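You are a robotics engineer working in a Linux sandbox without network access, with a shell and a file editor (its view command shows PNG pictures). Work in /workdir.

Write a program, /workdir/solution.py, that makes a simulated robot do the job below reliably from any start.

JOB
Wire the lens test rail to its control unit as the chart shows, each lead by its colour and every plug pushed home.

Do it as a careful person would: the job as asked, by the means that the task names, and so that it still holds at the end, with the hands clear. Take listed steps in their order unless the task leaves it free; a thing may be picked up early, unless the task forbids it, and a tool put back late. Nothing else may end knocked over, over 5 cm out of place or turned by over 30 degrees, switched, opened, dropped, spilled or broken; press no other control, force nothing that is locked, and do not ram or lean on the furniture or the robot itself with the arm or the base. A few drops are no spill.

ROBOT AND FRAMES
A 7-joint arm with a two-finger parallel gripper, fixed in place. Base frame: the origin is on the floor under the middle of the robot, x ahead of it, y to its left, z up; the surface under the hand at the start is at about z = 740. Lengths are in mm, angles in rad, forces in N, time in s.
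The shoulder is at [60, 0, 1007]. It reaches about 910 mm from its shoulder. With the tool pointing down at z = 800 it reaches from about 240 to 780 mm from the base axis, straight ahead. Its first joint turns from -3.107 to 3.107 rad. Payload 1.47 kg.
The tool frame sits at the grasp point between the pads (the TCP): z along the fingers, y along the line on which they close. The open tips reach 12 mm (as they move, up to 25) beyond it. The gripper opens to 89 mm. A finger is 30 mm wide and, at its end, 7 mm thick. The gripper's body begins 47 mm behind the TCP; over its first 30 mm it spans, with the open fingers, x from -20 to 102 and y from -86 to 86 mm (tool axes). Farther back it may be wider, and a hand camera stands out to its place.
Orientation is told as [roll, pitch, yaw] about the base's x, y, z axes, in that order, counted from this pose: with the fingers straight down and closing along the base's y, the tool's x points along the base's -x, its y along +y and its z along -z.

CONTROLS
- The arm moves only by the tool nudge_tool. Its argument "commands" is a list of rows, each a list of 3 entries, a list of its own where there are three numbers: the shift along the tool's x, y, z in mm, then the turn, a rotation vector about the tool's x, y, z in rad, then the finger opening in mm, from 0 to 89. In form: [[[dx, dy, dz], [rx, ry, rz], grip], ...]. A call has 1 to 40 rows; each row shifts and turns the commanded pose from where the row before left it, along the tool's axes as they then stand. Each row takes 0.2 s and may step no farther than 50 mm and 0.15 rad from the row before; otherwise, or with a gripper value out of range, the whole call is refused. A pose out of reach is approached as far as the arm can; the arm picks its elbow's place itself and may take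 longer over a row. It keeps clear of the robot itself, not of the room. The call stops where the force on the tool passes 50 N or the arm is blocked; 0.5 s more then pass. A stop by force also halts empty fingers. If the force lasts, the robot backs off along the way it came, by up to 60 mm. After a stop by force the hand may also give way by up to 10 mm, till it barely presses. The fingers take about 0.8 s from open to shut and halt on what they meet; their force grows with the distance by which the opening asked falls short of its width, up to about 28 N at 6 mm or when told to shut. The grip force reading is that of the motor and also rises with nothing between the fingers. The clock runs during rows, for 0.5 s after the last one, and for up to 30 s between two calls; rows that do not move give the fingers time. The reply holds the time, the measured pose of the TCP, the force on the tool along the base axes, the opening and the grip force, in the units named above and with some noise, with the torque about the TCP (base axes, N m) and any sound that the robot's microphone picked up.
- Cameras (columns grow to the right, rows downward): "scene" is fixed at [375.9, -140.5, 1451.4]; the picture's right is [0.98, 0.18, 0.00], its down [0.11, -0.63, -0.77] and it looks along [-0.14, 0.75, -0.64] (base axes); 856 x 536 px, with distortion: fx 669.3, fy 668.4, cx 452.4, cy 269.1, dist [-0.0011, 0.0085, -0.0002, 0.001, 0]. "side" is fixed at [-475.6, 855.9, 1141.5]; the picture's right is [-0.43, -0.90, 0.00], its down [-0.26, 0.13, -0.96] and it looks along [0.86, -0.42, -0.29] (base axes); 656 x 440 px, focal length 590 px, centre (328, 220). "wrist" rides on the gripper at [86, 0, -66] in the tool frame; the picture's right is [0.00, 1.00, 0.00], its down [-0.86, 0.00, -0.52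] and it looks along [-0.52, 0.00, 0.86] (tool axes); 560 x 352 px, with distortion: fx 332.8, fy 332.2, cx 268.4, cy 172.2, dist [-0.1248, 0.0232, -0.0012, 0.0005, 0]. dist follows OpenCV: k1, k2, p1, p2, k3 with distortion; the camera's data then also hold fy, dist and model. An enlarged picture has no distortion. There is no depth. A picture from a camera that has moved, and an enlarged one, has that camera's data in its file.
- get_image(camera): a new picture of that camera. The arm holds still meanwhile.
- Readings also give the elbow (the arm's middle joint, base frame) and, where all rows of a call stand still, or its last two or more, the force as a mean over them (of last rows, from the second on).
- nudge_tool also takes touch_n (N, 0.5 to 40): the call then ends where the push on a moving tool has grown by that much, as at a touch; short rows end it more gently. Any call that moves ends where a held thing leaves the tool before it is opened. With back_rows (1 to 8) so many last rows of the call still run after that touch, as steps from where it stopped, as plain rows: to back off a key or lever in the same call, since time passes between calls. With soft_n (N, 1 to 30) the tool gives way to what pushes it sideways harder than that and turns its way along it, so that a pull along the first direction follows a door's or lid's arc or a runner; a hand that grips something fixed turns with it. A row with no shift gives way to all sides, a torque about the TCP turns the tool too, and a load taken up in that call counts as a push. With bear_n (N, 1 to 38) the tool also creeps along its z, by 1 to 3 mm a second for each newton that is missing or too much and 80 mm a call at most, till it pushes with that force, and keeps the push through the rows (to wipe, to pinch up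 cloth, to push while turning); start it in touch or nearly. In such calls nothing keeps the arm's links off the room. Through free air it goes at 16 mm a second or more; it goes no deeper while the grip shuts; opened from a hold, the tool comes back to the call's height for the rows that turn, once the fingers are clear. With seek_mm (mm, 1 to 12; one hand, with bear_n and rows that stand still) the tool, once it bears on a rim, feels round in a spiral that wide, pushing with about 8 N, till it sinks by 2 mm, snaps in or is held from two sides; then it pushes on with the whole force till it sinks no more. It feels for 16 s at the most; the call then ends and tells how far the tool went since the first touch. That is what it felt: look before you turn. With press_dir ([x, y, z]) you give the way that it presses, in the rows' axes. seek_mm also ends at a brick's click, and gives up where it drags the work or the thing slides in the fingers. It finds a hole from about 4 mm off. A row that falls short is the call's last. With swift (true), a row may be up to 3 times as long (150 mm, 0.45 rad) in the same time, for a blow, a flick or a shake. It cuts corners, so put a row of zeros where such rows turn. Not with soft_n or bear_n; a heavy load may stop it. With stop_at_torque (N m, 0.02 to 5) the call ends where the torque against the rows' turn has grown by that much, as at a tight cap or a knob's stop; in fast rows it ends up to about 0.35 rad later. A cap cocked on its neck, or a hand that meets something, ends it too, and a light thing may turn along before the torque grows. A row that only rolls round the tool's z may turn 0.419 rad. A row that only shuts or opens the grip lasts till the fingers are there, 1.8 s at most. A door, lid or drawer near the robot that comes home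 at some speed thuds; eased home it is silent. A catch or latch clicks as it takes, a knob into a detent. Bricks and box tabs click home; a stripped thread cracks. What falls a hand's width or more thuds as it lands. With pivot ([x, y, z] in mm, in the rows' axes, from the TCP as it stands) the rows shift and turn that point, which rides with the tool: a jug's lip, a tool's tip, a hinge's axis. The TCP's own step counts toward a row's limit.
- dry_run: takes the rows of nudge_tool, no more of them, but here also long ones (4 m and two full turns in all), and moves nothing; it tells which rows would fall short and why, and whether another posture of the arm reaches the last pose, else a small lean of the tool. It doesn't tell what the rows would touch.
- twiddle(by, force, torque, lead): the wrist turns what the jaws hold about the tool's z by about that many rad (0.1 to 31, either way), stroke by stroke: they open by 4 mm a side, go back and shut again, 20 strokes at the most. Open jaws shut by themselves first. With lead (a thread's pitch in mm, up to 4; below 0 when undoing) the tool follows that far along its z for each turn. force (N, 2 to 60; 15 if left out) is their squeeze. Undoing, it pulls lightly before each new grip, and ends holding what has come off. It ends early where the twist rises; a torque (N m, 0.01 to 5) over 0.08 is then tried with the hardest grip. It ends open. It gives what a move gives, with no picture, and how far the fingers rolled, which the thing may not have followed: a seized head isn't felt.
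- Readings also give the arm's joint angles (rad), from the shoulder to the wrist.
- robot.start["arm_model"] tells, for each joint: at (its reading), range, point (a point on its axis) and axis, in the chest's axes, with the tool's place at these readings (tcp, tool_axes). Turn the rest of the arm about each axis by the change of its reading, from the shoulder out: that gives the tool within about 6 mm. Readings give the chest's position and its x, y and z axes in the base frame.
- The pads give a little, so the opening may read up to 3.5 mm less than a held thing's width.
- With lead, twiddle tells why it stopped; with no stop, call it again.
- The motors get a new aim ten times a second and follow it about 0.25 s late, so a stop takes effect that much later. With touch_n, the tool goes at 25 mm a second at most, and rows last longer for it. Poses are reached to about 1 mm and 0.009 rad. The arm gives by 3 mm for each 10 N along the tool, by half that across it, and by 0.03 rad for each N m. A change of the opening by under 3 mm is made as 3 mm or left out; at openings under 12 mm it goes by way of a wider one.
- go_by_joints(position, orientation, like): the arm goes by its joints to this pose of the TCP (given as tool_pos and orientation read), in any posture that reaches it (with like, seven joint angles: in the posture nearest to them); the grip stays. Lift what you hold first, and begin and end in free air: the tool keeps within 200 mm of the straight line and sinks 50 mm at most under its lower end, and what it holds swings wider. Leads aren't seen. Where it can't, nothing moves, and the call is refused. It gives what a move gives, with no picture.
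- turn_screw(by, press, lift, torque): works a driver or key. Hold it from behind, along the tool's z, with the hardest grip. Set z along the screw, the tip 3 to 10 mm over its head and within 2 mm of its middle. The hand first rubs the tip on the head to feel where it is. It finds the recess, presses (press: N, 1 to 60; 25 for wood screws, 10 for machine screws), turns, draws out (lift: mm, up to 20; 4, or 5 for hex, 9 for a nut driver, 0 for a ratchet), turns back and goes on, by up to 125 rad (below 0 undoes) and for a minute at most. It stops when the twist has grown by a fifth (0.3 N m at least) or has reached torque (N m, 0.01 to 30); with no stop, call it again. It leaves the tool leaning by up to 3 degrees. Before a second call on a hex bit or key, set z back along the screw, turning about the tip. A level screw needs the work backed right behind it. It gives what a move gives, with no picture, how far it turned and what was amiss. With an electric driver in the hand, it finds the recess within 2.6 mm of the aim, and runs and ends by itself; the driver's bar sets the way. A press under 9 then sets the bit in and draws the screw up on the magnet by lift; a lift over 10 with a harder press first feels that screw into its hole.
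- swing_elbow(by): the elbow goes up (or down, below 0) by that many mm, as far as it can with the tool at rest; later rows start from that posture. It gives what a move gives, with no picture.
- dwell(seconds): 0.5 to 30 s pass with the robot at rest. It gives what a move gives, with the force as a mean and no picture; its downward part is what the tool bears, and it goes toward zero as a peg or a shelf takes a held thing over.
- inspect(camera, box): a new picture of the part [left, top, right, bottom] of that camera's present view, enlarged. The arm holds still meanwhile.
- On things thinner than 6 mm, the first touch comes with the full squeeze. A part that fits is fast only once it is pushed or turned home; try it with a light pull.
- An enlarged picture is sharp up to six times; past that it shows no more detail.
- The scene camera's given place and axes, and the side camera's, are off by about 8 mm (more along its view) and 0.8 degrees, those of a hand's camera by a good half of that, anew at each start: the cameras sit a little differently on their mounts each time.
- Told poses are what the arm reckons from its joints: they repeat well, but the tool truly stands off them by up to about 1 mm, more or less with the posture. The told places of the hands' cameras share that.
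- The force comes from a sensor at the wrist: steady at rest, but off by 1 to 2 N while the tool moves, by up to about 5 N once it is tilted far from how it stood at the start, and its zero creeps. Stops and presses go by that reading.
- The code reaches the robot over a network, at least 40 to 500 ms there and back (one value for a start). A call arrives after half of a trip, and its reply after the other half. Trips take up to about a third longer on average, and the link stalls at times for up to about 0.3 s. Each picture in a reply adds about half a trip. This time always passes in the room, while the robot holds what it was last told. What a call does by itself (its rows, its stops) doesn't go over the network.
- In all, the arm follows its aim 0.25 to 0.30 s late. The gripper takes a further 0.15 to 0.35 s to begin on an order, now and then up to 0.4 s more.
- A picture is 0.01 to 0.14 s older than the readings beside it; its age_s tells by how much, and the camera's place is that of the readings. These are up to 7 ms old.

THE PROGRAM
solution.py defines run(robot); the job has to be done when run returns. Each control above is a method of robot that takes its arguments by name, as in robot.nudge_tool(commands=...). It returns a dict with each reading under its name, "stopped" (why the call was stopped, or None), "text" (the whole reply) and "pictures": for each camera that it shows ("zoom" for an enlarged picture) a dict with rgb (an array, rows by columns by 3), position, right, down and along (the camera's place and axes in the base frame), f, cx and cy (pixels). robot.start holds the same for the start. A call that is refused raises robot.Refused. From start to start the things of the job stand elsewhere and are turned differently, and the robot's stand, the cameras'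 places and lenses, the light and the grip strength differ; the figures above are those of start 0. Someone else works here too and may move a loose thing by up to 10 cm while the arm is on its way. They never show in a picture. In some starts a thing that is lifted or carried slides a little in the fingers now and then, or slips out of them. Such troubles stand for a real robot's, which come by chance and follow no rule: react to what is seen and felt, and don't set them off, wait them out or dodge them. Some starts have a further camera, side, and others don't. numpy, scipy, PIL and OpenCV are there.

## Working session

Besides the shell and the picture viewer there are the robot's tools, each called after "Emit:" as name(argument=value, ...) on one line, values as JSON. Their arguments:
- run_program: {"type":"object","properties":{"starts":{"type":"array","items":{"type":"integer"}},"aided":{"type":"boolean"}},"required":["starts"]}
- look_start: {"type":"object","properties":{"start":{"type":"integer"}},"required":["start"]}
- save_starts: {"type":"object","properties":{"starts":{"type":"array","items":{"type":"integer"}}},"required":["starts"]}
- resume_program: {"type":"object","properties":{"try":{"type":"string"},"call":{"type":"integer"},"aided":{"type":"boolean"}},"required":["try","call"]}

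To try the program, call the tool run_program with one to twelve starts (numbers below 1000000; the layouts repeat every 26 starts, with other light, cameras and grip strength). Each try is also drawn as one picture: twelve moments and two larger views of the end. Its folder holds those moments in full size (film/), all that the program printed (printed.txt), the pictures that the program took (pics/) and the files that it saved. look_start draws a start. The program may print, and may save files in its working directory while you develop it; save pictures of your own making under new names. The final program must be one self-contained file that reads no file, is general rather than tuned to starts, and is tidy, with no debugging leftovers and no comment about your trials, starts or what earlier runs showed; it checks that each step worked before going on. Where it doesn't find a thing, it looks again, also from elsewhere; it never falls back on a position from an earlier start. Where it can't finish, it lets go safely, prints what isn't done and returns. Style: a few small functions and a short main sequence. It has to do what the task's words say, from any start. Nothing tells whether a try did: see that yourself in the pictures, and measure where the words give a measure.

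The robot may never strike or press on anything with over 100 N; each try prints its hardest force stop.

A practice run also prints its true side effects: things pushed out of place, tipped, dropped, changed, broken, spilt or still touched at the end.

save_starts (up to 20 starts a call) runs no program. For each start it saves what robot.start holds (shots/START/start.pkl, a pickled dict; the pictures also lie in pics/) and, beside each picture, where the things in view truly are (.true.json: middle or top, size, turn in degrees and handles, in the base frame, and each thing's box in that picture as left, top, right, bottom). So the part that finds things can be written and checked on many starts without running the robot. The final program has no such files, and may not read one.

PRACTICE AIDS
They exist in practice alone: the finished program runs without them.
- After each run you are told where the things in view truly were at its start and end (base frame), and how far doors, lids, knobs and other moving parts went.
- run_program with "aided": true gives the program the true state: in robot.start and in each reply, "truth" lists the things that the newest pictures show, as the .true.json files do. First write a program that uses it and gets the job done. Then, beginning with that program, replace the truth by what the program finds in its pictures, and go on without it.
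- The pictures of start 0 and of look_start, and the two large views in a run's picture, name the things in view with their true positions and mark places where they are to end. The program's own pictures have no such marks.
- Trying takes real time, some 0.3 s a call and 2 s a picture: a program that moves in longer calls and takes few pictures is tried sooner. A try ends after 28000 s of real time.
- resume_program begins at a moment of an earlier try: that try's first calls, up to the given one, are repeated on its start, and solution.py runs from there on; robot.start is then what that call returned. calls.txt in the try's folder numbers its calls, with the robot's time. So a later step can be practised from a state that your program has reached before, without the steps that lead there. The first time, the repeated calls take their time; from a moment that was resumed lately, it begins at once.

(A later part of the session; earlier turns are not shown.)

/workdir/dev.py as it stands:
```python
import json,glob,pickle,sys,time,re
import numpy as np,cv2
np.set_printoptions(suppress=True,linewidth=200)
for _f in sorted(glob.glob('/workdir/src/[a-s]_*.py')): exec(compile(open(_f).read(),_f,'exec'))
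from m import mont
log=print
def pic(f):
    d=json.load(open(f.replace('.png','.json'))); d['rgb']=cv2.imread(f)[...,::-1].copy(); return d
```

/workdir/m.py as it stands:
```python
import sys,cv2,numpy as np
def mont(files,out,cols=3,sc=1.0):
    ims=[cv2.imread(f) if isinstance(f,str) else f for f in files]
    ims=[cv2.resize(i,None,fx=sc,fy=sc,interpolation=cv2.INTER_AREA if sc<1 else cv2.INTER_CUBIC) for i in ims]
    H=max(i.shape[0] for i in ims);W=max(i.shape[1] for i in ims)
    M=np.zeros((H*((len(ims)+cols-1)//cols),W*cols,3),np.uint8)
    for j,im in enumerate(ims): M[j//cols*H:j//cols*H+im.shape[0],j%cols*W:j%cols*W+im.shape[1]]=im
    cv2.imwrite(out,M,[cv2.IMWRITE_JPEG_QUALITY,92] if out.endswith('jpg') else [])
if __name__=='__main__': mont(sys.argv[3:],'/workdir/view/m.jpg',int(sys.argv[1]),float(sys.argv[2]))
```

```bash
cd /workdir; cat src/d_plan.py
```

```text
# ---------------------------------------------------------------- choosing what to take, where and how

# The state of the job: filled tells for each socket that holds its plug how far that seemed to stand out,
# and tried holds the places of the latest grips.
Job = namedtuple("Job", "arm rig filled tried")
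# A loose end of a lead: its plug's pose (None if hidden), the lead's course from there and the socket it is for.
End = namedtuple("End", "colour plug line socket")
# A grip: the hand's pose, half the width of what it takes, where that lies, and the fingertips' height.
Grip = namedtuple("Grip", "hand wide spot raised")
HAND_POINTS = np.vstack([lattice(box, 12) for box in HAND])


def opening_for(wide):
    return 2 * wide + 8


def grip_at(place, heading, lean, roll, wide, raised=0.0):
    """The grip round place, on the axis of something that lies on the bench; the fingertips are raised off that."""
    axes = hand_axes(heading, lean, roll)
    outer = opening_for(wide) / 2 + FINGER_THICK
    corners = lattice([(-FINGER_HALF, FINGER_HALF), (-outer, outer), (TIP, TIP)], 100) @ axes.T
    height = BENCH_HEIGHT + raised - corners[:, 2].min()
    return Grip(Pose(place + axes[:, 2] * (height - place[2]) / axes[2, 2], axes), wide, level(place, heading), raised)


def keeps_clear(job, hand, margin):
    """Whether the hand keeps off the rig and off the plugs in it."""
    x, y, z = job.rig.local(hand(HAND_POINTS)).T
    hits = [(x > front - margin) & (y > right) & (y < left) & (z < top) for front, right, left, top in RIG_BLOCKS]
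    hits += [(x > -BODY - RELIEF - 12) & (abs(y - SOCKETS[name][0]) < 14) & (abs(z - SOCKET_HEIGHT) < 12)
             for name in job.filled]
    return not np.any(hits)


def feasible(job, hand, margin=4):
    return within_reach(hand) and abs(wrapped(hand.heading - outward(hand))) < 2.95 and keeps_clear(job, hand, margin)


def has_room(sight, colour, grip):
    """Whether the fingers would come down on bare bench, with no other lead between them."""
    outer = opening_for(grip.wide) / 2 + FINGER_THICK + 1.5
    length = (-FINGER_HALF - 2.5, FINGER_HALF + 2.5)
    under = grip.spot(flat((length, (grip.wide + sight.fringe, outer))))
    between = grip.spot(flat((length, (1, grip.wide + sight.fringe))))
    foreign = sight.amount("leads", between) - sight.amount(colour, between)
    return (sight.amount("bench", under) < 0.5).sum() < 3 and (foreign > 0.6).sum() < 4


def front_is_free(sight, colour, plug, back):
    """Whether no cable lies across the plug ahead of where it is to be held."""
    wide, _, pin = PLUGS[colour]
    beside = plug(flat(((min(FINGER_HALF - back, -4), pin - 3), (wide + sight.fringe,) * 2), step=1))
    return (sight.amount("bench", beside) < 0.5).sum() < 3


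def lies_on_top(sight, colour, plug, back):
    """Whether no cable crosses the plug where it is to be held, and nothing thicker than one lies beside it."""
    wide, along = PLUGS[colour].wide, np.arange(-back - FINGER_HALF - 3, -back + FINGER_HALF + 3)
    top = sheet(plug, along[along < -1], np.arange(2 - wide, wide - 1))
    foreign = sight.amount("leads", top) - sight.amount(colour, top)
    own = sight.amount(colour, sheet(plug, along, (wide + sight.fringe, -wide - sight.fringe)))
    disc = np.hypot(*np.meshgrid(*[np.arange(-4, 5)] * 2)) < 4.5
    beside = [sight.amount("bench", sheet(plug, along, way * np.arange(wide + 2, wide + 20))) for way in (1, -1)]
    thin = min(mean_under(side, disc).min() for side in beside) > 0.12
    return thin and (foreign > 0.6).sum() < 4 and (own > 0.6).sum() < 2


def times_tried(job, grip):
    return sum(np.linalg.norm(grip.hand.p - place) < 10 for place in job.tried)


def insertion_roll(rig, colour, name):
    """The least roll of the hand about a round plug's axis with which the arm reaches that socket."""
    socket = socket_pose(rig, name)
    for roll in np.arange(0, 0.6, 0.05) * np.sign(-socket.local(SHOULDER)[1]) * (colour != "white"):
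        axes = hand_axes(rig.heading, LEAN, roll)
        if within_reach(Pose(socket(X * (12 - GRIP_BACK)) - axes[:, 2] * (TIP - 4), axes)):
            break
    return roll


def plug_grip(job, end, raised=0.0):
    """The most upright grip that takes the plug as it has to be held for its socket, or None."""
    place, wide = end.plug(-X * GRIP_BACK), PLUGS[end.colour].wide
    rolls = (0,) if end.colour == "white" or raised else (0, 0.1, -0.1, 0.2, -0.2)
    grips = (grip_at(place, end.plug.heading, LEAN, roll, wide, raised) for roll in rolls)
    return next((grip for grip in grips if feasible(job, grip.hand)), None)


def ready_grip(job, sight, end):
    """The grip with which the plug can be taken and put in from where it lies, or None."""
    grip = end.plug and plug_grip(job, end)
    if grip and not has_room(sight, end.colour, grip):
        grip = lies_on_top(sight, end.colour, end.plug, GRIP_BACK) and plug_grip(job, end, ABOVE)
    return grip if grip and times_tried(job, grip) < 2 else None


def lead_grip(job, sight, colour, part, back):
    """The most upright free grip on the part of a lead that is back from its plug's front, or None.
    Where cables lie beside a plug, the fingertips stay above them."""
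    def upright(place, rolls, wide, raised=0.0):
        grips = (grip_at(place, part.heading + flip, 0, roll, wide, raised) for roll in rolls for flip in (0, np.pi))
        return next((grip for grip in grips if feasible(job, grip.hand)), None)

    def with_room(*grips):
        return next((grip for grip in grips if grip and has_room(sight, colour, grip)), None)

    if back > BODY:
        return with_room(*[upright(part.p, (0, 0.1, -0.1), wide) for wide in (3.5, 7.5)])
    wide, high, _ = PLUGS[colour]
    axis = part.shifted(Z * (BENCH_HEIGHT + high - part.p[2]))
    grip = with_room(upright(axis.p, sorted(np.arange(-6, 7) / (30 if colour == "white" else 10), key=abs), wide))
    if not grip and lies_on_top(sight, colour, Pose(axis(X * back), axis.R), back):
        return upright(axis.p, (0,), wide, ABOVE)
    return grip


def free_part(job, sight, end):
    """The pose of the free part of a lead nearest to its plug, and how far back from the plug's front that is."""
    for index in (3, 4, 2, 5, 1, *range(8, min(len(end.line) - 2, 75))):
        back, chord = index * STRIDE, np.subtract(*end.line[max(index - 2, 0):index + 3][[0, -1]])
        part = level(end.line[index], bearing(chord))
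        grip = np.linalg.norm(chord) > 2.5 * STRIDE and lead_grip(job, sight, end.colour, part, back)
        if grip and not times_tried(job, grip):
            return part, back
    return None


def free_place(job, sight, colour, start, back, hand):
    """Where to lay down a lead that hand holds back from its plug's front, if now it lies as start:
    the hand's pose there and the plug's. A plug is not taken backwards into cables that cross its lead."""
    places = job.rig(lattice([(-205, -75), (-240, 370), (0, 0)], 10))
    guesses = np.array([(x, y, start.heading + turn) for x, y, _ in places for turn in np.linspace(-1.2, 1.2, 7)])
    zones = [(((-42, 14), (2, 10)), 3, 1000), (((-48, 16), (2, 22)), 4, 400), (((-60, 28), (2, 36)), 6, 4 * back),
             (((-back - 18, -back + 18), (2, 16)), 4, 200), (((-back - 100, -back), (3, 9)), 6, 60)]
    cost = sum(weight * (1 - sight.amount("bench", spread(guesses, flat(zone, step=step), BENCH_HEIGHT + 3)).mean(1))
               for zone, step, weight in zones)
    holds = spread(guesses, -X[None] * back, BENCH_HEIGHT + CABLE)[:, 0]
    cost += 0.45 * np.linalg.norm(holds - start.p, axis=1) + 20 * abs(guesses[:, 2] - start.heading)
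    behind = sight.amount("bench", start(flat(((-70, -10), (12, 12)))))
    cost += np.maximum(-start.local(holds)[:, 0], 0) * 1.5 * (back <= BODY and (behind < 0.5).sum() > 2)
    for name in job.filled:
        apart = np.linalg.norm(holds - socket_pose(job.rig, name).p, axis=1)
        cost += 2 * np.maximum(150 - apart, 0) + 3 * np.maximum(apart + back + 130 - LEAD, 0) * (name in CHART[colour])
    for index in np.argsort(cost):
        plug = level((*guesses[index, :2], BENCH_HEIGHT + PLUGS[colour].high), guesses[index, 2])
        laying = grip_at(holds[index], hand.heading + plug.heading - start.heading, 0, 0, 8).hand
        taking = grip_at(plug(-X * GRIP_BACK), plug.heading, LEAN, 0, 8).hand
        if feasible(job, laying, 10) and feasible(job, taking, 15):
            log("free place", job.rig.local(plug.p).round(), np.degrees(wrapped(plug.heading - job.rig.heading)).round(), cost[index].round()) #DEBUG
            return laying, plug
    raise Trouble("no free place on the bench")


def loose_ends(job, sight):
    """The loose plugs in sight, each with the socket that leaves its lead uncrossed."""
    ends = []
    for colour, names in CHART.items():
        names = [name for name in names if name not in job.filled]
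        plugs = find_plugs(sight, job.rig, colour)[:len(names)] if names else []
        for plug in plugs:
            line = follow_cable(sight, job.rig, colour, plug)
            headings = np.unwrap([bearing(step) for step in np.diff(line[:70], axis=0)])
            leftmost = headings[-1] - headings[0] - sum(np.tanh(plug.local(other.p)[1] / 30) for other in plugs)
            ends.append(End(colour, plug, line, names[0] if leftmost > 0 else names[-1]))
    return ends


def hidden_ends(job, sight):
    """The loose ends of half-wired leads, found by following each lead from its socket."""
    ends, view = [], sight.layers[0][0]
    for colour, names in CHART.items():
        for wired, name in (names, names[::-1]):
            if wired in job.filled and name not in job.filled:
                start = level(view.spot(view.pixels(socket_pose(job.rig, wired).p), BENCH_HEIGHT), job.rig.heading)
                line = follow_cable(sight, job.rig, colour, start)[::-1]
                unseen = max(int(LEAD / STRIDE) - len(line), 0)
                ends.append(End(colour, None, np.pad(line, ((unseen, 0), (0, 0)), "edge"), name))
    return ends


def course(rig, end, second):
    """Roughly where the lead will lie once that end is in its socket; between two sockets it hangs in a V."""
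    names = CHART[end.colour] if second else [end.socket]
    corners = [rig((x, SOCKETS[name][0], 0)) for name, xs in zip(names, ((0, -85), (-85, 0))) for x in xs]
    if second:
        depth = np.sqrt((LEAD - 160) ** 2 - np.sum((corners[1] - corners[2]) ** 2)) / 2
        corners.insert(2, (corners[1] + corners[2]) / 2 - rig.R[:, 0] * depth)
    else:
        corners.append(end.line[:36][-1])
    return np.vstack([np.linspace(a, b, 30) for a, b in zip(corners, corners[1:])])


def in_best_order(job, sight, ends):
    """The order in which the fewest plugs come to lie under the leads that are wired before them.
    Of a lead's two ends, the one for the socket on the lead's own side had better go first."""
    middles = np.array([end.line[3] for end in ends])

    @cache
    def harm(index, second):
        end = ends[index]
        apart = np.linalg.norm(course(job.rig, end, second)[:, None] - middles, axis=2).min(0)
        blocked = end.plug and plug_grip(job, end) and not ready_grip(job, sight, end)
        return np.exp(-(apart / 28) ** 2) + 0.1 * second + 0.1 * bool(blocked)

    @cache
    def best(left):
        options = []
        for index in left:
            end, rest = ends[index], [other for other in left if other != index]
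            second = all(ends[other].colour != end.colour for other in rest)
            y = job.rig.local(end.line[:50][-1])[1]
            far = not second and end.socket != min(CHART[end.colour], key=lambda name: abs(SOCKETS[name][0] - y))
            cost, order = best(tuple(rest))
            options.append((cost + harm(index, second)[rest].sum() + 1.5 * far, [index, *order]))
        return min(options, default=(0, []))

    return [ends[index] for index in best(tuple(range(len(ends))))[1]]
```

```bash
cd /workdir; cat src/e_do.py; cat src/t_debug.py
```

```text
# ---------------------------------------------------------------- handling

def rise(arm, by):
    arm.move(arm.pose.shifted(-arm.pose.R[:, 2] * by), step=25)


def let_go(arm, wide):
    arm.grip(opening_for(wide) + 2)
    rise(arm, 120)


def carry(arm, goal):
    """Takes what the fingers hold to goal, but stops if the lead gets taut or is lost; tells whether it got there."""
    return arm.reading["width"] > 0.4 and arm.move(goal, step=20, touch_n=TUG)


def close_on(arm, wide, widths):
    """Shuts the fingers on something whose width must be within widths."""
    width = arm.grip(0)
    log("width", width) #DEBUG
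    if not widths[0] <= width <= widths[1]:
        let_go(arm, wide)
        raise Trouble("the fingers did not take what they should")


def pinch(arm, grip, widths):
    """Lowers the open fingers to the grip's height or until they touch, and takes what lies between them."""
    arm.opening, down = opening_for(grip.wide), grip.hand.R[:, 2]
    arm.move(grip.hand.shifted(-down * 90))
    arm.move(grip.hand.shifted(-down * 24))
    if arm.move(grip.hand.shifted(-down * 6), step=5, touch_n=5):
        arm.move(grip.hand.shifted(down * (1 if grip.raised else 3)), step=1, touch_n=3.5)
    log("touched", round(arm.pose.p[2] - grip.hand.p[2], 2), grip.raised) #DEBUG
    if arm.pose.p[2] > grip.hand.p[2] + (1 if grip.raised else 2.3):
        rise(arm, 120)
        raise Trouble("the fingers came down on something")
    rolled = abs(grip.hand.R[2, 1]) > 0.15
    if rolled:
        arm.grip(2 * grip.wide + 1.5)
        arm.move(arm.pose.shifted(down * 4), step=0.7, touch_n=3)
    arm.send([(-Z * ((0.1 if rolled or grip.raised else 0.9) + 0.3 * abs(arm.force[2])), 0 * X), (0 * X, 0 * X)])
    log("lowest", round(arm.pose.p[2] - grip.hand.p[2], 2), "roll", grip.hand.R[2, 1].round(2), arm.force) #DEBUG
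    close_on(arm, grip.wide, widths)


def lift(job, back):
    """Lifts what the fingers hold off the bench, first drawing it by back from under whatever lies on its front."""
    arm = job.arm
    if back.any() and keeps_clear(job, arm.pose.shifted(back), 2):
        carry(arm, arm.pose.shifted(back + Z * 6))
    return carry(arm, arm.pose.shifted(-arm.pose.R[:, 2] * 70))


def lay_down(arm, hand, run_up, wide):
    """Lays what the fingers hold on the bench, drawing it back by run_up on the way down to that pose of the hand."""
    if carry(arm, hand.shifted(Z * (arm.pose.p[2] - hand.p[2]) + run_up)):
        carry(arm, hand.shifted(Z * 20))
    if arm.reading["width"] > 0.4:
        arm.move(arm.pose.shifted(Z * (hand.p[2] + 3 - arm.pose.p[2])), step=5, touch_n=4)
    let_go(arm, wide)


def haul(job, sight, end, part, back):
    """Lifts or drags a plug that cannot be taken as it lies, by that part of its lead, onto free bench.
    Returns the end as it should then lie."""
    arm, hand = job.arm, lead_grip(job, sight, end.colour, part, back).hand
    log("haul", end.colour, back, job.rig.local(part.p).round()) #DEBUG
    job.tried.append(hand.p)
    close = look_down(arm, part.p, hand.heading)
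    if back <= BODY:
        plug, clear = fit_plug(close, end.colour, end.line[2:4].mean(0))
        part, covered = level(plug(-X * back), plug.heading), not front_is_free(close, end.colour, plug, back)
    else:
        (part, clear), covered = fit_cable(close, end.colour, part), True
    grip = lead_grip(job, close, end.colour, part, back)
    if clear < 0.5 or not grip:
        raise Trouble(f"the {end.colour} lead does not lie free where it was seen")
    height = np.clip(back + 25, 75, 260)
    for name in job.filled.keys() & CHART[end.colour]:
        span = np.linalg.norm(part.p - socket_pose(job.rig, name).p)
        height = min(height, np.sqrt(max((LEAD - back - 80) ** 2 - span ** 2, 75 ** 2)))
    drag = np.clip(back - height - 30, 0, 120)
    lying = part if back <= BODY else level(part.p, bearing(end.line[0] - part.p))
    hand, plug = free_place(job, sight, end.colour, level(lying(-X * drag), lying.heading), back - drag, grip.hand)
    pinch(arm, grip, (2 * grip.wide - 3 if back <= BODY else 0.5, 2 * grip.wide + 1.5))
    if lift(job, -part.R[:, 0] * 25 * covered) and height > 80:
        carry(arm, arm.pose.shifted(Z * (height - 75)))
    lay_down(arm, hand, plug.R[:, 0] * np.clip(back - 60, 0, height) * (drag == 0), grip.wide)
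    return end._replace(plug=plug)


def pick_plug(job, end):
    """Looks closely at the plug, takes it and lifts it; returns its pose in the tool's frame."""
    arm, colour, middle = job.arm, end.colour, end.plug(-X * BODY / 2)
    place = plug_grip(job, end).hand.p
    close = look_down(arm, middle, end.plug.heading)
    near = [plug for plug in find_plugs(close, job.rig, colour) if np.linalg.norm(plug(-X * BODY / 2) - middle) < 25]
    end = end._replace(plug=near[0] if near else None)
    log("close", colour, end.socket, *[(job.rig.local(plug.p).round(1), np.degrees(wrapped(plug.heading - job.rig.heading)).round(1).item()) for plug in near]) #DEBUG
    grip = ready_grip(job, close, end)
    job.tried.extend([place] * (1 if grip else 2))
    if not grip:
        raise Trouble(f"the {colour} plug does not lie free where it was expected")
    pinch(arm, grip, (2 * grip.wide - 1.5, 2 * grip.wide + 1))
    held = Pose(arm.pose.local(end.plug.p) * (1, 0, 1), hand_axes(0, LEAN).T)
    lift(job, -end.plug.R[:, 0] * 30 * (not front_is_free(close, colour, end.plug, GRIP_BACK)))
    return held


def push_home(arm, socket, held, pin, pushes=PUSHES):
    """Feels the held plug into the socket, pushes it ever harder until it snaps home, and eases off again.
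    The arm gives sideways under the push, so the hand is steered to keep the force along the socket's axis."""
    def push(force, aside=0 * X, rock=0.0, **options):
        axes = arm.pose.R.T
        turns = [axes @ socket.R[:, 1] * rock * part for part in [-0.25] * 4 + [0.25] * 7 + [-0.25] * 3 if rock]
        arm.send([(axes @ aside / 4, 0 * X)] * 4 + [(0 * X, turn) for turn in turns] + [(0 * X, 0 * X)] * 6,
                 bear_n=force, press_dir=(axes @ socket.R[:, 0]).tolist(), pivot=held(X * pin).tolist(), **options)
        log("push", force, socket.local(arm.pose(held.p)).round(1), ((arm.force - zero) @ socket.R).round(1), arm.sounds) #DEBUG
        return socket.local(arm.pose(held.p))[0] + pin

    arm.sounds, zero, steered = "", arm.force, 0 * X
    if push(7) > 2.8 or push(8, seek_mm=4) > 2.8:
        for force, rock in pushes:
            if "snap" not in arm.sounds:
                aside = socket.R @ (0.8 * (arm.force - zero) @ socket.R * (0, 1, 1) + Z * (not rock))
                steered = steered + aside
                push(force, aside, rock)
    push(1.5, -steered)
    return "snap" in arm.sounds


def check_socket(job, colour, name):
    """Looks at a socket that should hold its plug, and notes how far that stands out."""
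    job.filled.pop(name, None)
    gap = socket_gap(job.arm, job.rig, colour, name)
    if gap is None:
        raise Trouble(f"the {colour} plug is not in {name}")
    job.filled[name] = gap


def plug_in(job, sight, end):
    """Takes the plug and pushes it home in its socket, or else lays it down in front of that."""
    arm, (wide, _, pin), socket = job.arm, PLUGS[end.colour], socket_pose(job.rig, end.socket)
    seated = socket.times(Pose(0 * X, turned(X * insertion_roll(job.rig, end.colour, end.socket))))
    inward, waiting = socket.R[:, 0], level(job.rig((-120, SOCKETS[end.socket][0], 0)), socket.heading)
    spare, _ = free_place(job, sight, end.colour, waiting, GRIP_BACK, waiting)
    taken = pick_plug(job, end)
    stage = seated.times(taken.inverse).shifted(Z * 30 - inward * 65)
    for _ in range(2):
        held = carry(arm, stage) and look_in_hand(arm, end.colour, taken)
        home = held and seated.times(held.inverse)
        if not home or not keeps_clear(job, home, 1.5):
            break
        if all(arm.move(home.shifted(-inward * (pin + gap)), step=15) for gap in (14, 7, 4)):
            if push_home(arm, socket, held, pin):
                let_go(arm, wide)
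                return check_socket(job, end.colour, end.socket)
            arm.move(arm.pose.shifted(-inward * (pin + 20)), step=4)
    lay_down(arm, spare, 0 * X, wide)
    check_socket(job, end.colour, end.socket)


def press_again(job, colour, name):
    """Takes a plug that stands out of its socket, and pushes it home."""
    arm, (wide, _, pin), socket, gap = job.arm, PLUGS[colour], socket_pose(job.rig, name), job.filled[name]
    axes = hand_axes(job.rig.heading, LEAN, insertion_roll(job.rig, colour, name))
    hand = Pose(socket(-X * (gap + GRIP_BACK + 1)) - axes[:, 2] * (TIP - 8), axes)
    arm.opening = opening_for(wide) + 4
    arm.move(hand.shifted(-axes[:, 2] * 40))
    if not arm.move(hand, step=5, touch_n=4):
        rise(arm, 60)
        raise Trouble(f"the fingers came down on something at {name}")
    close_on(arm, wide, (2 * wide - 1.5, 2 * wide + 1))
    held = arm.pose.inverse.times(socket.shifted(-socket.R[:, 0] * gap))
    push_home(arm, socket, held, pin, PUSHES if gap > 2.5 else PUSHES[:2])
    let_go(arm, wide)


# ---------------------------------------------------------------- the job

def find_ends(job):
    """A sight of the bench and the loose ends in it; looks from elsewhere where it sees none."""
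    for y, search in ((65, loose_ends), (250, loose_ends), (-120, loose_ends), (65, hidden_ends)):
        sight = survey(job.arm, job.rig, y)
        ends = search(job, sight)
        if ends:
            return sight, in_best_order(job, sight, ends)
    raise Trouble("no loose plug seen")


def next_step(job):
    """Puts in the first plug that lies ready or can be freed by a hold near it; else frees one by any hold."""
    sight, ends = find_ends(job)
    log("ends", *[f"{e.colour[0]}>{e.socket}{job.rig.local(e.line[0])[:2].round()}{'RH'[g.raised > 0] if (g := ready_grip(job, sight, e)) else 'C' * bool(e.plug and not plug_grip(job, e))}" for e in ends]) #DEBUG
    for end in ends:
        if ready_grip(job, sight, end):
            return plug_in(job, sight, end)
        free = free_part(job, sight, end)
        if free and free[1] < 100:
            return plug_in(job, sight, haul(job, sight, end, *free))
    holds = [(end, *free) for end in ends + hidden_ends(job, sight) if (free := free_part(job, sight, end))]
    if not holds:
        job.tried.clear()
        raise Trouble("no free place to take hold of a loose lead")
    haul(job, sight, *min(holds, key=lambda hold: hold[2]))


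def all_home(job):
    """Looks at every socket again and presses in the plugs that have crept out; tells whether none had."""
    home = True
    for colour, names in CHART.items():
        for name in names:
            limit = min(job.filled[name] + HOME_CREEP, HOME_GAP)
            before = job.filled[name] #DEBUG
            check_socket(job, colour, name)
            if job.filled[name] > min(limit, 0.8): print(name, round(before, 1), round(job.filled[name], 1)) #DEBUG
            if job.filled[name] > limit:
                press_again(job, colour, name)
                check_socket(job, colour, name)
                home = False
    return home


def run(robot):
    robot = Logged(robot) #DEBUG
    arm = Arm(robot)
    try:
        job = Job(arm, find_rig(arm), {}, deque(maxlen=10))
    except Trouble as trouble:
        return print("Nothing is wired:", trouble)
    keep("rig", (job.rig.p, job.rig.R, arm.mount_error)) #DEBUG
    for _ in range(36):
        if _state["bad"] >= 9: break #DEBUG
        try:
            if len(job.filled) < len(SOCKETS):
                next_step(job)
            elif all_home(job):
                return print("All four leads are wired and every plug is home.")
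        except Trouble as trouble:
            print("Trying again:", trouble)
            log("TROUBLE", trouble); _state["bad"] += 1 #DEBUG
    print("Not done:", ", ".join(name for name in SOCKETS if name not in job.filled) or "a plug may not be home")


import pickle as _pickle #DEBUG
_state = {"n": 0, "clock": 0, "bad": 0}


def log(*a):
    with open("log.txt", "a") as f:
        print(f"[{_state['n']} {_state['clock']}]", *a, file=f)


def keep(name, thing):
    _pickle.dump(thing, open(name + ".pkl", "wb"))


class Logged:
    def __init__(self, robot):
        self.r, self.start, self.Refused = robot, robot.start, robot.Refused
        np.set_printoptions(suppress=True, linewidth=200)

    def __getattr__(self, name):
        def call(**k):
            _state["n"] += 1
            opts = {a: (len(b) if a == "commands" else np.round(b, 2).tolist() if not isinstance(b, str) else b) for a, b in k.items()}
            try:
                r = getattr(self.r, name)(**k)
            except self.Refused as e:
                log("   .", name, opts, "REFUSED", e)
                raise
            _state["clock"] = r.get("clock", _state["clock"])
            if name == "inspect":
                keep(f"pic{_state['n']:03d}", r["pictures"]["zoom"])
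                log("   .", name, opts["box"])
            else:
                log("   .", name[:5], opts, *[r.get(x) for x in ("tool_pos", "joint angles", "contact_force", "width", "stopped", "heard")])
            return r
        return call
```

```bash
cd /workdir; for f in ed.py y2.py y3.py y4.py e7.py e8.py mkx.py lg.sh sv.py pk.py; do echo "== $f"; cat $f; done; ls runs | tail -30
```

```text
== ed.py
import re
A,B,C,D,E='src/a_base.py','src/b_rig.py','src/c_see.py','src/d_plan.py','src/e_do.py'
def sub(path, old, new):
    s=open(path).read(); assert s.count(old)==1,(path,old[:50],s.count(old)); open(path,'w').write(s.replace(old,new))
def fn(path, name, new):
    s=open(path).read(); a=s.index(f'\ndef {name}(')+1; rest=s[a:]; m=re.search(r'\n\n\n|\Z',rest)
    open(path,'w').write(s[:a]+new.strip('\n')+(rest[m.start():] or '\n'))
== y2.py
import sys,pickle,glob,re,numpy as np
from solution import *
import solution as S
S.log=lambda *a:None
col={n:c for c in CHART for n in CHART[c]}
for run in sorted(glob.glob("runs/019*")+glob.glob("runs/02[1-9]*")):
    try: p,R,err=pickle.load(open(f"{run}/rig.pkl","rb"))
    except Exception: continue
    rig=Pose(p,R); out={}
    for l in open(f"{run}/log.txt"):
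        m=re.match(r"\[(\d+) [\d.]+\] gap (PORT \d|\w+)",l)
        if m:
            n=m[2]; v=View(pickle.load(open(f"{run}/pic{int(m[1]):03d}.pkl","rb")),err)
            g=gap_in(Sight(v),socket_pose(rig,n),col[n]); out.setdefault(n,[]).append("N" if g is None else f"{g:.1f}")
    if out: print(run[5:],*[n[0]+n[-1]+":"+",".join(v) for n,v in sorted(out.items())])
== y3.py
import sys,pickle,glob,re,time,numpy as np
from solution import *
import solution as S
S.log=lambda *a:None
from m import mont
def states(run):
    p,R,err=pickle.load(open(f"{run}/rig.pkl","rb")); rig=Pose(p,R)
    for l in open(f"{run}/log.txt"):
        m=re.match(r"\[(\d+) [\d.]+\] ends (.*)",l)
        if m:
            n=int(m[1]); names=set(re.findall(r">(PORT \d|[A-Z]+)\[",m[2]))
            sight=Sight(*[View(pickle.load(open(f"{run}/pic{k:03d}.pkl","rb")),err) for k in (n-1,n)])
            yield n,Job(None,rig,{k:0 for k in SOCKETS if k not in names},deque()),sight
if __name__=="__main__":
  ims=[]
  for run in sys.argv[1:]:
    for n,job,sight in states("runs/"+run):
        t=time.time(); out=f"{run[-2:]} {n}"
        for e in in_best_order(job,sight,loose_ends(job,sight)):
            g=ready_grip(job,sight,e); c=not plug_grip(job,e)
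            flag=("H" if g.raised else "") if g else "C" if c else "X"
            out+=f" {e.colour[0]}>{e.socket[0]+e.socket[-1]}{flag}"
            if flag in("H","X"):
                if flag=="X" and (f:=free_part(job,sight,e)): flag+=f"{f[1]:.0f}"+"h"*(lead_grip(job,sight,e.colour,*f).raised>0)
                pts=sheet(e.plug,np.arange(-60,30,.6),np.arange(35,-35,-.6))
                v=max(sight.layers,key=lambda l:l[0].shows(pts).mean())[0]
                im=np.uint8(v.sample(pts))[...,::-1].copy(); cv2.putText(im,f"{flag} {run[-2:]} {n}",(2,14),0,.45,(255,0,255),1); ims.append((flag,im))
        if 0 and "-v" in run: print(out,round(time.time()-t,1))
  mont([i for f,i in sorted(ims,key=lambda a:a[0])],"view/m.jpg",10,1)
== y4.py
import sys,pickle,numpy as np,cv2,re
from solution import *
from m import mont
col={n:c for c in CHART for n in CHART[c]}
ims=[]
for spec in sys.argv[1:]:
    run,name,k=spec.split(":"); run="runs/"+run; name=name.replace("_"," ")
    p,R,err=pickle.load(open(f"{run}/rig.pkl","rb")); rig=Pose(p,R)
    n=[int(m[1]) for l in open(f"{run}/log.txt") if (m:=re.match(r"\[(\d+) [\d.]+\] gap "+name,l))][int(k)]
    v=View(pickle.load(open(f"{run}/pic{n:03d}.pkl","rb")),err); S=Sight(v)
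    pts=sheet(socket_pose(rig,name).shifted(Z*3),np.arange(-55,8,.2),np.arange(16,-16,-.2))
    a=np.uint8(v.sample(pts))[...,::-1].copy(); b=np.uint8(np.dstack([S.amount(col[name],pts)]*3)*255)
    for im in (a,b):
        for x in (-30,0): im[::6,int((x+55)/.2)]=(255,0,255)
    cv2.putText(a,f"{run[-2:]} {n} {gap_in(S,socket_pose(rig,name),col[name])}"[:13],(2,14),0,.5,(255,0,255),1)
    ims.append(np.vstack([a,b]))
mont(ims,"view/m.jpg",4,1)
== e7.py
def run(robot):
    arm, rig = resumed(robot)
    job = Job(arm, rig, {}, deque(maxlen=10))
    sight, ends = find_ends(job)
    end = next(e for e in ends if e.socket == "WHEEL")
    index = 36
    part = level(end.line[index], bearing(end.line[index - 2] - end.line[index + 2]))
    grip = grip_at(part.p, part.heading, 0, 0, 3.5)
    if not feasible(job, grip.hand):
        grip = grip_at(part.p, part.heading, 0, 0.15, 3.5)
        if not feasible(job, grip.hand): grip = grip_at(part.p, part.heading, 0, -0.15, 3.5)
    print(rig.local(part.p).round(), feasible(job, grip.hand))
    look_down(arm, part.p, part.heading)
    pinch(arm, grip, (0.5, 9))
    arm.move(arm.pose.shifted(Z * 4)); zero = arm.force
    corner = rig((5, -185, 0))
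    def rep():
        print(rig.local(arm.pose.p)[:2].round().astype(int), round(float(np.linalg.norm(arm.force - zero)), 1), end=" | ")
    arm.move(Pose(rig((-80, -185, 29)), hand_axes(rig.heading + 2.9, 0)), step=10, touch_n=4)
    for k in range(30):
        arm.move(arm.pose.shifted(-rig.R[:, 0] * 4), step=2)
        if np.linalg.norm(arm.force - zero) > 15: break
    rep(); arm.note(robot.dwell(seconds=20)); rep()
    for side in (-40, 80, -80, 40):
        arm.move(arm.pose.shifted(rig.R[:, 1] * side), step=5, touch_n=8); rep()
    for k in range(25):
        arm.move(arm.pose.shifted(-rig.R[:, 0] * 4), step=2); rep()
        if np.linalg.norm(arm.force - zero) > 40: break
    print(arm.reading["width"], arm.sounds)
    arm.move(arm.pose.shifted(rig.R[:, 0] * 20))
    let_go(arm, 3.5)
    sight, ends = find_ends(job)
    log("ends", *[e.socket for e in ends])
== e8.py
def run(robot):
    arm, rig = resumed(robot)
    for head, lean in ((0.0, 1.15), (0.7, 1.1)):
        t = rig((0, -175, 5))
        arm.travel(viewpoint(t, hand_axes(rig.heading + head, lean), 260, 0.0))
        arm.photograph(t + lattice([(-40, 40), (-40, 40), (-10, 20)], 100))
== mkx.py
import sys,pickle,numpy as np
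p,R,e=pickle.load(open(f'runs/{sys.argv[1]}/rig.pkl','rb'))
print(f'''
def resumed(robot):
    robot = Logged(robot)
    robot.start = dict(robot.start, pictures=robot.get_image(camera="wrist")["pictures"])
    arm = Arm(robot)
    arm.mount_error = np.array({e.tolist()})
    rig = Pose(np.array({p.tolist()}), np.array({R.tolist()}))
    keep("rig", (rig.p, rig.R, arm.mount_error))
    return arm, rig
''')
print(open(sys.argv[2]).read())
== lg.sh
#!/bin/bash
grep -v "  cand\|\] fit\|\] rough" runs/$1/log.txt | grep -v "   \. .*None None$\|   \. inspect\|   \. .*snap$" | grep -v "   \. .*touch_n': \(3.5\|5\|3\|4\)}" | sed -E "s/\[[-0-9., ]{40,}\] //; s/; the commanded pose.*//; s/ +/ /g; s/^\[([0-9]+) [0-9.]+\]/\1/; s/\. nudge \{'commands': [0-9]+, //; s/the force on the tool changed by as much as was asked/touch/; s/\[ /[/g; s/\. /,/g; s/\.\]/]/g" | cut -c1-${2:-170}
== sv.py
from dev import *
run=sys.argv[1]; lo,hi=(int(sys.argv[2]),int(sys.argv[3])) if len(sys.argv)>3 else (0,9999); k=float(sys.argv[4]) if len(sys.argv)>4 else 2.2
p,R,me=pickle.load(open(f'runs/{run}/rig.pkl','rb')); rig=Pose(p,R)
L=lambda n:View(pickle.load(open(f'runs/{run}/pic{n:03d}.pkl','rb')),me)
lines=open(f'runs/{run}/log.txt').read().split('\n'); ims=[]; last=None
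for i,l in enumerate(lines):
    m=re.match(r'\[(\d+) .*\] ends',l)
    if not m or not lo<=int(m[1])<=hi: continue
    n=int(m[1]); nxt=next((x for x in lines[i+1:] if re.search(r'\] (haul|close|TROUBLE)',x)),'] ').split('] ',1)[1].split('[')[0][:22]
    xs,ys=np.arange(10,-290,-k),np.arange(440,-330,-k)
    P=rig(np.dstack([*np.meshgrid(xs,ys,indexing='ij'),np.full((len(xs),len(ys)),4.)]))
    im=np.uint8(np.max([L(j).sample(P) for j in (n-1,n)],0))[...,::-1].copy()
    if last is not None and (abs(cv2.blur(im,(3,3)).astype(int)-last).max(2)>50).sum()<25: ims.pop()
    last=cv2.blur(im,(3,3)).astype(int); cv2.putText(im,f'{n} {nxt}',(3,len(xs)-4),0,0.45,(255,0,255),1); ims.append(im)
mont(ims,'view/m.jpg',int(1400//len(ys)),1)
== pk.py
import sys,pickle,cv2
from m import mont
run=sys.argv[1]; cols=int(sys.argv[2]); sc=float(sys.argv[3])
ims=[]
for n in sys.argv[4:]:
    im=pickle.load(open(f'runs/{run}/pic{int(n):03d}.pkl','rb'))['rgb'][...,::-1].copy()
    cv2.putText(im,n,(8,40),0,1.3,(255,0,255),3); ims.append(im)
print([i.shape for i in ims][:3])
mont(ims,'view/m.jpg',cols,sc)
016_start3
017_start3
018_start3
019_start11
019_start3
019_start4
019_start9
020_start9
021_start10
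021_start11
021_start4
021_start9
022_start52
022_start53
022_start54
022_start57
022_start58
022_start59
023_start60
023_start64
023_start65
023_start66
023_start67
023_start68
023_start84
023_start85
024_start64
025_start64
026_start64
027_start64
```

```bash
cd /workdir; ls runs/02[4-7]_start64 | head -80; ls shots | head -40; python3 sv.py 023_start64 0 30 1.0
```

```text
runs/024_start64:
calls.txt
film
film.png
log.txt
pic004.pkl
pic005.pkl
pic008.pkl
pic037.pkl
pic038.pkl
pics
printed.txt
rig.pkl
solution.py

runs/025_start64:
calls.txt
film
film.png
log.txt
pic004.pkl
pics
printed.txt
rig.pkl
solution.py

runs/026_start64:
calls.txt
film
film.png
log.txt
pic004.pkl
pic005.pkl
pic008.pkl
pic081.pkl
pic082.pkl
pics
printed.txt
rig.pkl
solution.py

runs/027_start64:
calls.txt
film
film.png
log.txt
pic004.pkl
pic005.pkl
pic008.pkl
pics
printed.txt
rig.pkl
solution.py
0
1
10
11
12
13
14
15
16
17
18
19
2
20
21
22
23
24
25
3
4
5
6
7
8
9
```

View /workdir/view/m.jpg

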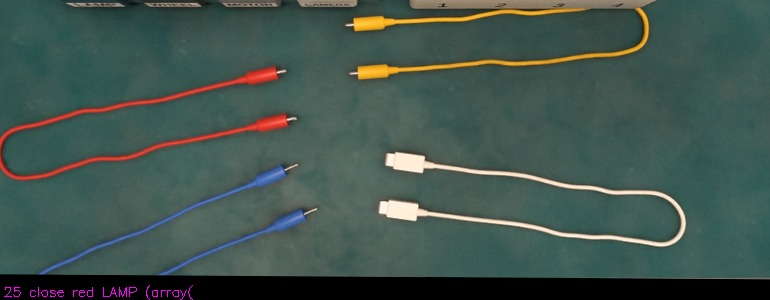

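```bash
cd /workdir; ls runs/025_start64/pics runs/027_start64/pics; cat runs/025_start64/printed.txt runs/026_start64/printed.txt runs/024_start64/printed.txt| cut -c1-900; python3 pk.py 025_start64 1 1 4; cat shots/12/pics/*scene*.true.json 2>/dev/null | head -c 3000; ls shots/12 shots/12/pics
```

```text
runs/025_start64/pics:
031_wrist.json
031_wrist.png
035_zoom.json
035_zoom.png

runs/027_start64/pics:
031_wrist.json
031_wrist.png
034_zoom.json
034_zoom.png
035_zoom.json
035_zoom.png
039_zoom.json
039_zoom.png
Traceback (most recent call last):
  File "solution.py", line 1150, in run
    arm.photograph(t + lattice([(-40, 40), (-40, 40), (-10, 20)], 100))
    ~~~~~~~~~~~~~~^^^^^^^^^^^^^^^^^^^^^^^^^^^^^^^^^^^^^^^^^^^^^^^^^^^^^
  File "solution.py", line 272, in photograph
    reply = self.robot.inspect(camera="wrist", box=[int(v) for v in (*low, *high)])
  File "solution.py", line 1123, in call
    r = getattr(self.r, name)(**k)
Refused: the box must be [left, top, right, bottom]
280 0.6 | 286 0.5 | 290 0.8 | 296 0.8 | 300 0.7 | 305 1.2 | 310 2.5 | 312 4.9 | 315 8.0 | 317 11.3 | 319 14.9 | 321 18.1 | 323 21.5 | 325 24.8 | 13.2 
271 0.5 | 277 0.5 | 281 0.5 | 287 0.5 | 292 0.3 | 297 0.5 | 302 0.5 | 308 0.5 | 312 0.9 | 316 4.5 | 318 9.1 | 320 14.1 | 323 20.0 | 325 24.9 | 13.2 
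280 0.5 | 285 0.5 | 290 0.4 | 295 0.4 | 299 0.4 | 305 0.5 | 309 0.7 | 314 1.5 | 316 4.4 | 318 7.9 | 320 11.0 | 322 15.2 | 323 18.0 | 325 21.9 | 345 5.8 | 346 8.7 | 348 12.3 | 365 0.6 | 369 0.6 | 375 0.5 | 379 0.7 | 385 0.5 | 390 0.7 | 394 0.8 | 399 0.6 | 0.0 
0 282 0.4 | 1 286 0.4 | 2 290 0.7 | 3 294 1.8 | 4 297 4.3 | 5 300 6.8 | 6 303 7.7 | 7 306 9.3 | 8 309 12.4 | 9 311 16.0 | 10 314 19.3 | 11 317 22.1 | 
[(350, 560, 3)]
{"time_s": 0.0, "things": [{"name": "yellow lead", "centre": [568.0, 128.0, 743.0], "corners": [[598.0, 17.0, 741.0], [582.0, 262.0, 746.0], [534.0, 258.0, 746.0], [561.0, 12.0, 744.0]], "top_z": 746.0, "box": [478, 383, 673, 478]}, {"name": "yellow plug", "centre": [532.0, 281.0, 746.0], "size": [13.0, 13.0, 50.0], "yaw": 5.0, "tilt": 90, "foot_top_z": [739.0, 754.0], "box": [453, 378, 481, 395]}, {"name": "yellow plug", "centre": [580.0, 285.0, 746.0], "size": [13.0, 13.0, 50.0], "yaw": 4.0, "tilt": 90, "foot_top_z": [739.0, 754.0], "box": [481, 369, 509, 385]}, {"name": "red lead", "centre": [472.0, 539.0, 742.0], "corners": [[524.0, 414.0, 746.0], [464.0, 654.0, 742.0], [429.0, 644.0, 742.0], [477.0, 404.0, 746.0]], "top_z": 746.0, "box": [276, 319, 403, 367]}, {"name": "red plug", "centre": [482.0, 382.0, 746.0], "size": [13.0, 13.0, 50.0], "yaw": -168.0, "tilt": 90, "foot_top_z": [740.0, 753.0], "box": [377, 362, 404, 378]}, {"name": "red plug", "centre": [529.0, 392.0, 746.0], "size": [13.0, 13.0, 50.0], "yaw": -168.0, "tilt": 90, "foot_top_z": [740.0, 753.0], "box": [403, 353, 430, 367]}, {"name": "white lead", "centre": [397.0, 94.0, 742.0], "corners": [[439.0, 223.0, 745.0], [392.0, 229.0, 745.0], [365.0, -24.0, 742.0], [399.0, -23.0, 742.0]], "top_z": 745.0, "box": [388, 424, 553, 554]}, {"name": "white plug", "centre": [395.0, 252.0, 745.0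], "size": [17.0, 10.0, 49.0], "yaw": -8.0, "tilt": 90, "foot_top_z": [740.0, 750.0], "box": [369, 414, 393, 437]}, {"name": "white plug", "centre": [442.0, 245.0, 745.0], "size": [17.0, 10.0, 49.0], "yaw": -8.0, "tilt": 90, "foot_top_z": [740.0, 750.0], "box": [407, 406, 432, 428]}, {"name": "blue lead", "centre": [347.0, 517.0, 740.0], "corners": [[420.0, 404.0, 746.0], [312.0, 630.0, 738.0], [288.0, 622.0, 725.0], [376.0, 385.0, 746.0]], "top_z": 746.0, "box": [190, 342, 339, 389]}, {"name": "blue plug", "centre": [386.0, 362.0, 746.0], "size": [13.0, 13.0, 54.0], "yaw": -156.0, "tilt": 90, "foot_top_z": [738.0, 755.0], "box": [312, 384, 348, 400]}, {"name": "blue plug", "centre": [430.0, 381.0, 746.0], "size": [13.0, 13.0, 54.0], "yaw": -156.0, "tilt": 90, "foot_top_z": [738.0, 755.0], "box": [338, 372, 373, 386]}]}shots/12:
pics
start.pkl

shots/12/pics:
000_scene.json
000_scene.png
000_scene.true.json
000_side.json
000_side.png
000_side.true.json
000_wrist.json
000_wrist.png
000_wrist.true.json
```

View /workdir/view/m.jpg

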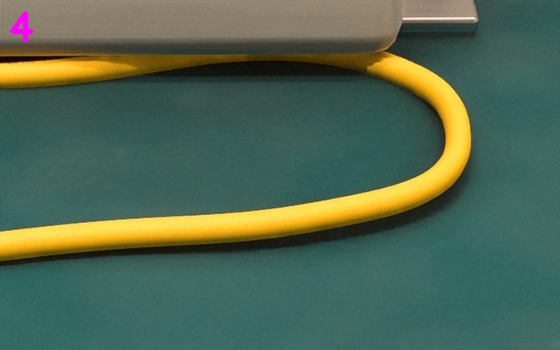

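```bash
cd /workdir; ./lg.sh 023_start85 150 | grep -v "push \|width\|lowest\|touched" | head -90; python3 sv.py 023_start85
```

```text
19 ,go_by_joints {'position': [146.11, 634.36, 923.39], 'orientation': [-0.49, 0.4, 2.52], 'like': [1.54, 0.3, 0.0, 1.8, 0.0, 1.1, 2.16]} REFUSED it f
25 ends b>MOTOR[-163,111]R r>LAMP[-40,-6]C y>PORT 1[-38,-78]R w>PORT 3[-172,25]R w>CAMERA[-220,15]R b>PORT 4[-200,81]R y>WHEEL[-80,-53]R r>PORT 2[-87,
25 free place [-125,180,6] 0.0 20.0
28 close blue MOTOR (array([-161.8, 110.1, 6.5]), -50.6)
37 in hand blue [0.8 -0,0.8] 1.6 0.8 12.8
50 gap MOTOR -0.6
54 ends r>LAMP[-40,-6]C y>PORT 1[-38,-78]R w>PORT 3[-172,25]R w>CAMERA[-220,15]R b>PORT 4[-197,83]R y>WHEEL[-80,-53]R r>PORT 2[-87,3]R
54 haul red 18.0 [-37,11,2]
57 free place [-125,-20,6] -101.0 44.0
71 free place [-95,330,6] 0.0 3.0
74 close red LAMP (array([-127.5, -18.8, 6.5]), -103.0)
83 in hand red [-1,-0,-0.2] -1.9 0.81 12.8
96 gap LAMP -0.3
100 ends y>PORT 1[-38,-78]R w>PORT 3[-172,25]R w>CAMERA[-220,15]R b>PORT 4[-197,83]R y>WHEEL[-80,-53]R r>PORT 2[-87,4]R
100 free place [-105,-20,6] -46.0 26.0
103 close yellow PORT 1 (array([-37.8, -78,, 6.5]), 57.0)
114 in hand yellow [0.6 -0,-0.1] -1.0 0.79 12.8
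126 gap PORT 1 0.1
130 ends w>PORT 3[-173,25]R w>CAMERA[-220,16]R b>PORT 4[-196,83]R y>WHEEL[-79,-52] r>PORT 2[-88,4]R
130 free place [-75,-110,5] 69.0 43.0
133 close white PORT 3 (array([-171.3, 24.4, 5,]), 96.4)
142 in hand white [1.2 -0,0.9] -1.1 0.68 17.2
155 gap PORT 3 -0.1
159 ends w>CAMERA[-220,15]R b>PORT 4[-196,82]R r>PORT 2[-87,4]R y>WHEEL[-45,-21]
159 free place [-125,120,5] 0.0 19.0
162 close white CAMERA (array([-218.7, 15,, 5,]), 102.8)
171 in hand white [0.6 -0,0.9] -1.6 0.64 17.2
183 gap CAMERA -0.1
187 ends b>PORT 4[-196,83]R r>PORT 2[-87,3]R y>WHEEL[-32,-28]C
187 free place [-105,-180,6] 0.0 7.0
190 close blue PORT 4 (array([-195.8, 81.6, 6.5]), -48.2)
199 in hand blue [-0.4 -0,0.2] 1.1 0.79 12.8
212 gap PORT 4 None
212 TROUBLE the blue plug is not in PORT 4
216 ends r>PORT 2[-86,4]R y>WHEEL[-32,-28]C
216 free place [-115,40,6] 0.0 88.0
219 close red PORT 2 (array([-85.7, 3.7, 6.5]), -96.4)
230 in hand red [-0.2 -0,0.1] 0.0 0.78 12.8
243 gap PORT 2 -0.5
247 ends y>WHEEL[-31,-28]C
247 haul blue 18.0 [-55,-184,2]
250 TROUBLE the blue lead does not lie free where it was seen
254 ends y>WHEEL[-31,-28]C
254 haul blue 30.0 [-66,-179,2]
257 TROUBLE the blue lead does not lie free where it was seen
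261 ends y>WHEEL[-31,-28]C
261 haul blue 6.0 [-44,-189,2]
264 TROUBLE the blue lead does not lie free where it was seen
268 ends y>WHEEL[-31,-28]C
268 haul blue 48.0 [-79,-166,2]
271 free place [-85,-230,6] -48.0 28.0
278 'touch_n': 7.0} [470.6, 338.6, 769.7] [2.5, 2.6, 0.0] 2.8 stopped in row 2: touch
279 'touch_n': 7.0} [471.4, 337.3, 781.0] [4.2, 3.7, -3.1] 2.8 stopped in row 2: touch
280 'touch_n': 7.0} [472.2, 335.6, 781.3] [5.1, 5.7, -4.1] 2.8 stopped in row 1: touch
287 ends y>WHEEL[-31,-28]C
287 haul blue 60.0 [-87,-157,2]
290 TROUBLE the blue lead does not lie free where it was seen
294 ends y>WHEEL[-31,-28]C
294 haul blue 72.0 [-94,-148,2]
297 TROUBLE the blue lead does not lie free where it was seen
301 ends y>WHEEL[-31,-28]C
301 haul blue 84.0 [-101,-138,2]
304 free place [-75,-230,6] -47.0 24.0
311 'touch_n': 7.0} [431.1, 341.4, 772.7] [3.1, 0.8, -0.1] 2.5 stopped in row 2: touch
312 'touch_n': 7.0} [433.5, 341.1, 800.6] [6.5, 1.7, -3.2] 2.5 stopped in row 3: touch
313 'touch_n': 7.0} [444.9, 321.0, 800.7] [4.5, 4.0, -2.8] 2.5 stopped in row 3: touch
320 ends y>WHEEL[-30,-27]C
320 haul blue 54.0 [-90,-170,2]
323 TROUBLE the blue lead does not lie free where it was seen
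327 ends y>WHEEL[-30,-28]C
327 haul blue 102.0 [-111,-127,2]
330 free place [-85,-230,6] -46.0 31.0
337 'touch_n': 7.0} [414.1, 342.1, 773.3] [3.3, 0.9, 0.2] 2.5 stopped in row 2: touch
338 'touch_n': 7.0} [418.1, 340.9, 804.4] [4.6, 1.3, -3.2] 2.5 stopped in row 3: touch
339 'touch_n': 7.0} [438.4, 306.5, 804.8] [4.1, 4.8, -2.8] 2.5 stopped in row 4: touch
343 ,go_by {'position': [235.09, 416.99, 1141.53], 'orientation': [0.0, 0.3, -2.36], 'like': [1.21, 0.3, 0.0, 1.8, 0.0, 1.1, 0.42]} [234.9, 417.2, 114
346 ends b>PORT 4[-32,110]C y>WHEEL[-30,-27]C
346 haul blue 48.0 [-62,72,2]
349 free place [-165,140,6] 51.0 77.0
362 free place [-105,-180,6] 0.0 7.0
365 close blue PORT 4 (array([-169.1, 141,, 6.5]), 61.9)
374 in hand blue [0,-0,-0.2] -4.4 0.8 12.8
387 gap PORT 4 -0.5
391 ends y>WHEEL[-30,-27]C
391 haul yellow 192.0 [-215,-56,2]
394 free place [-205,140,6] 78.0 55.0
401 'touch_n': 7.0} [296.0, 300.7, 772.3] [0.8, 2.5, 0.5] 3.5 stopped in row 2: touch
403 'touch_n': 7.0} [298.0, 303.9, 872.6] [2.6, 5.5, -1.8] 3.5 stopped in row 3: touch
404 'touch_n': 7.0} [247.0, 357.5, 872.6] [3.6, 2.8, -1.3] 3.5 stopped in row 8: touch
411 ends y>WHEEL[-32,-42]C
```

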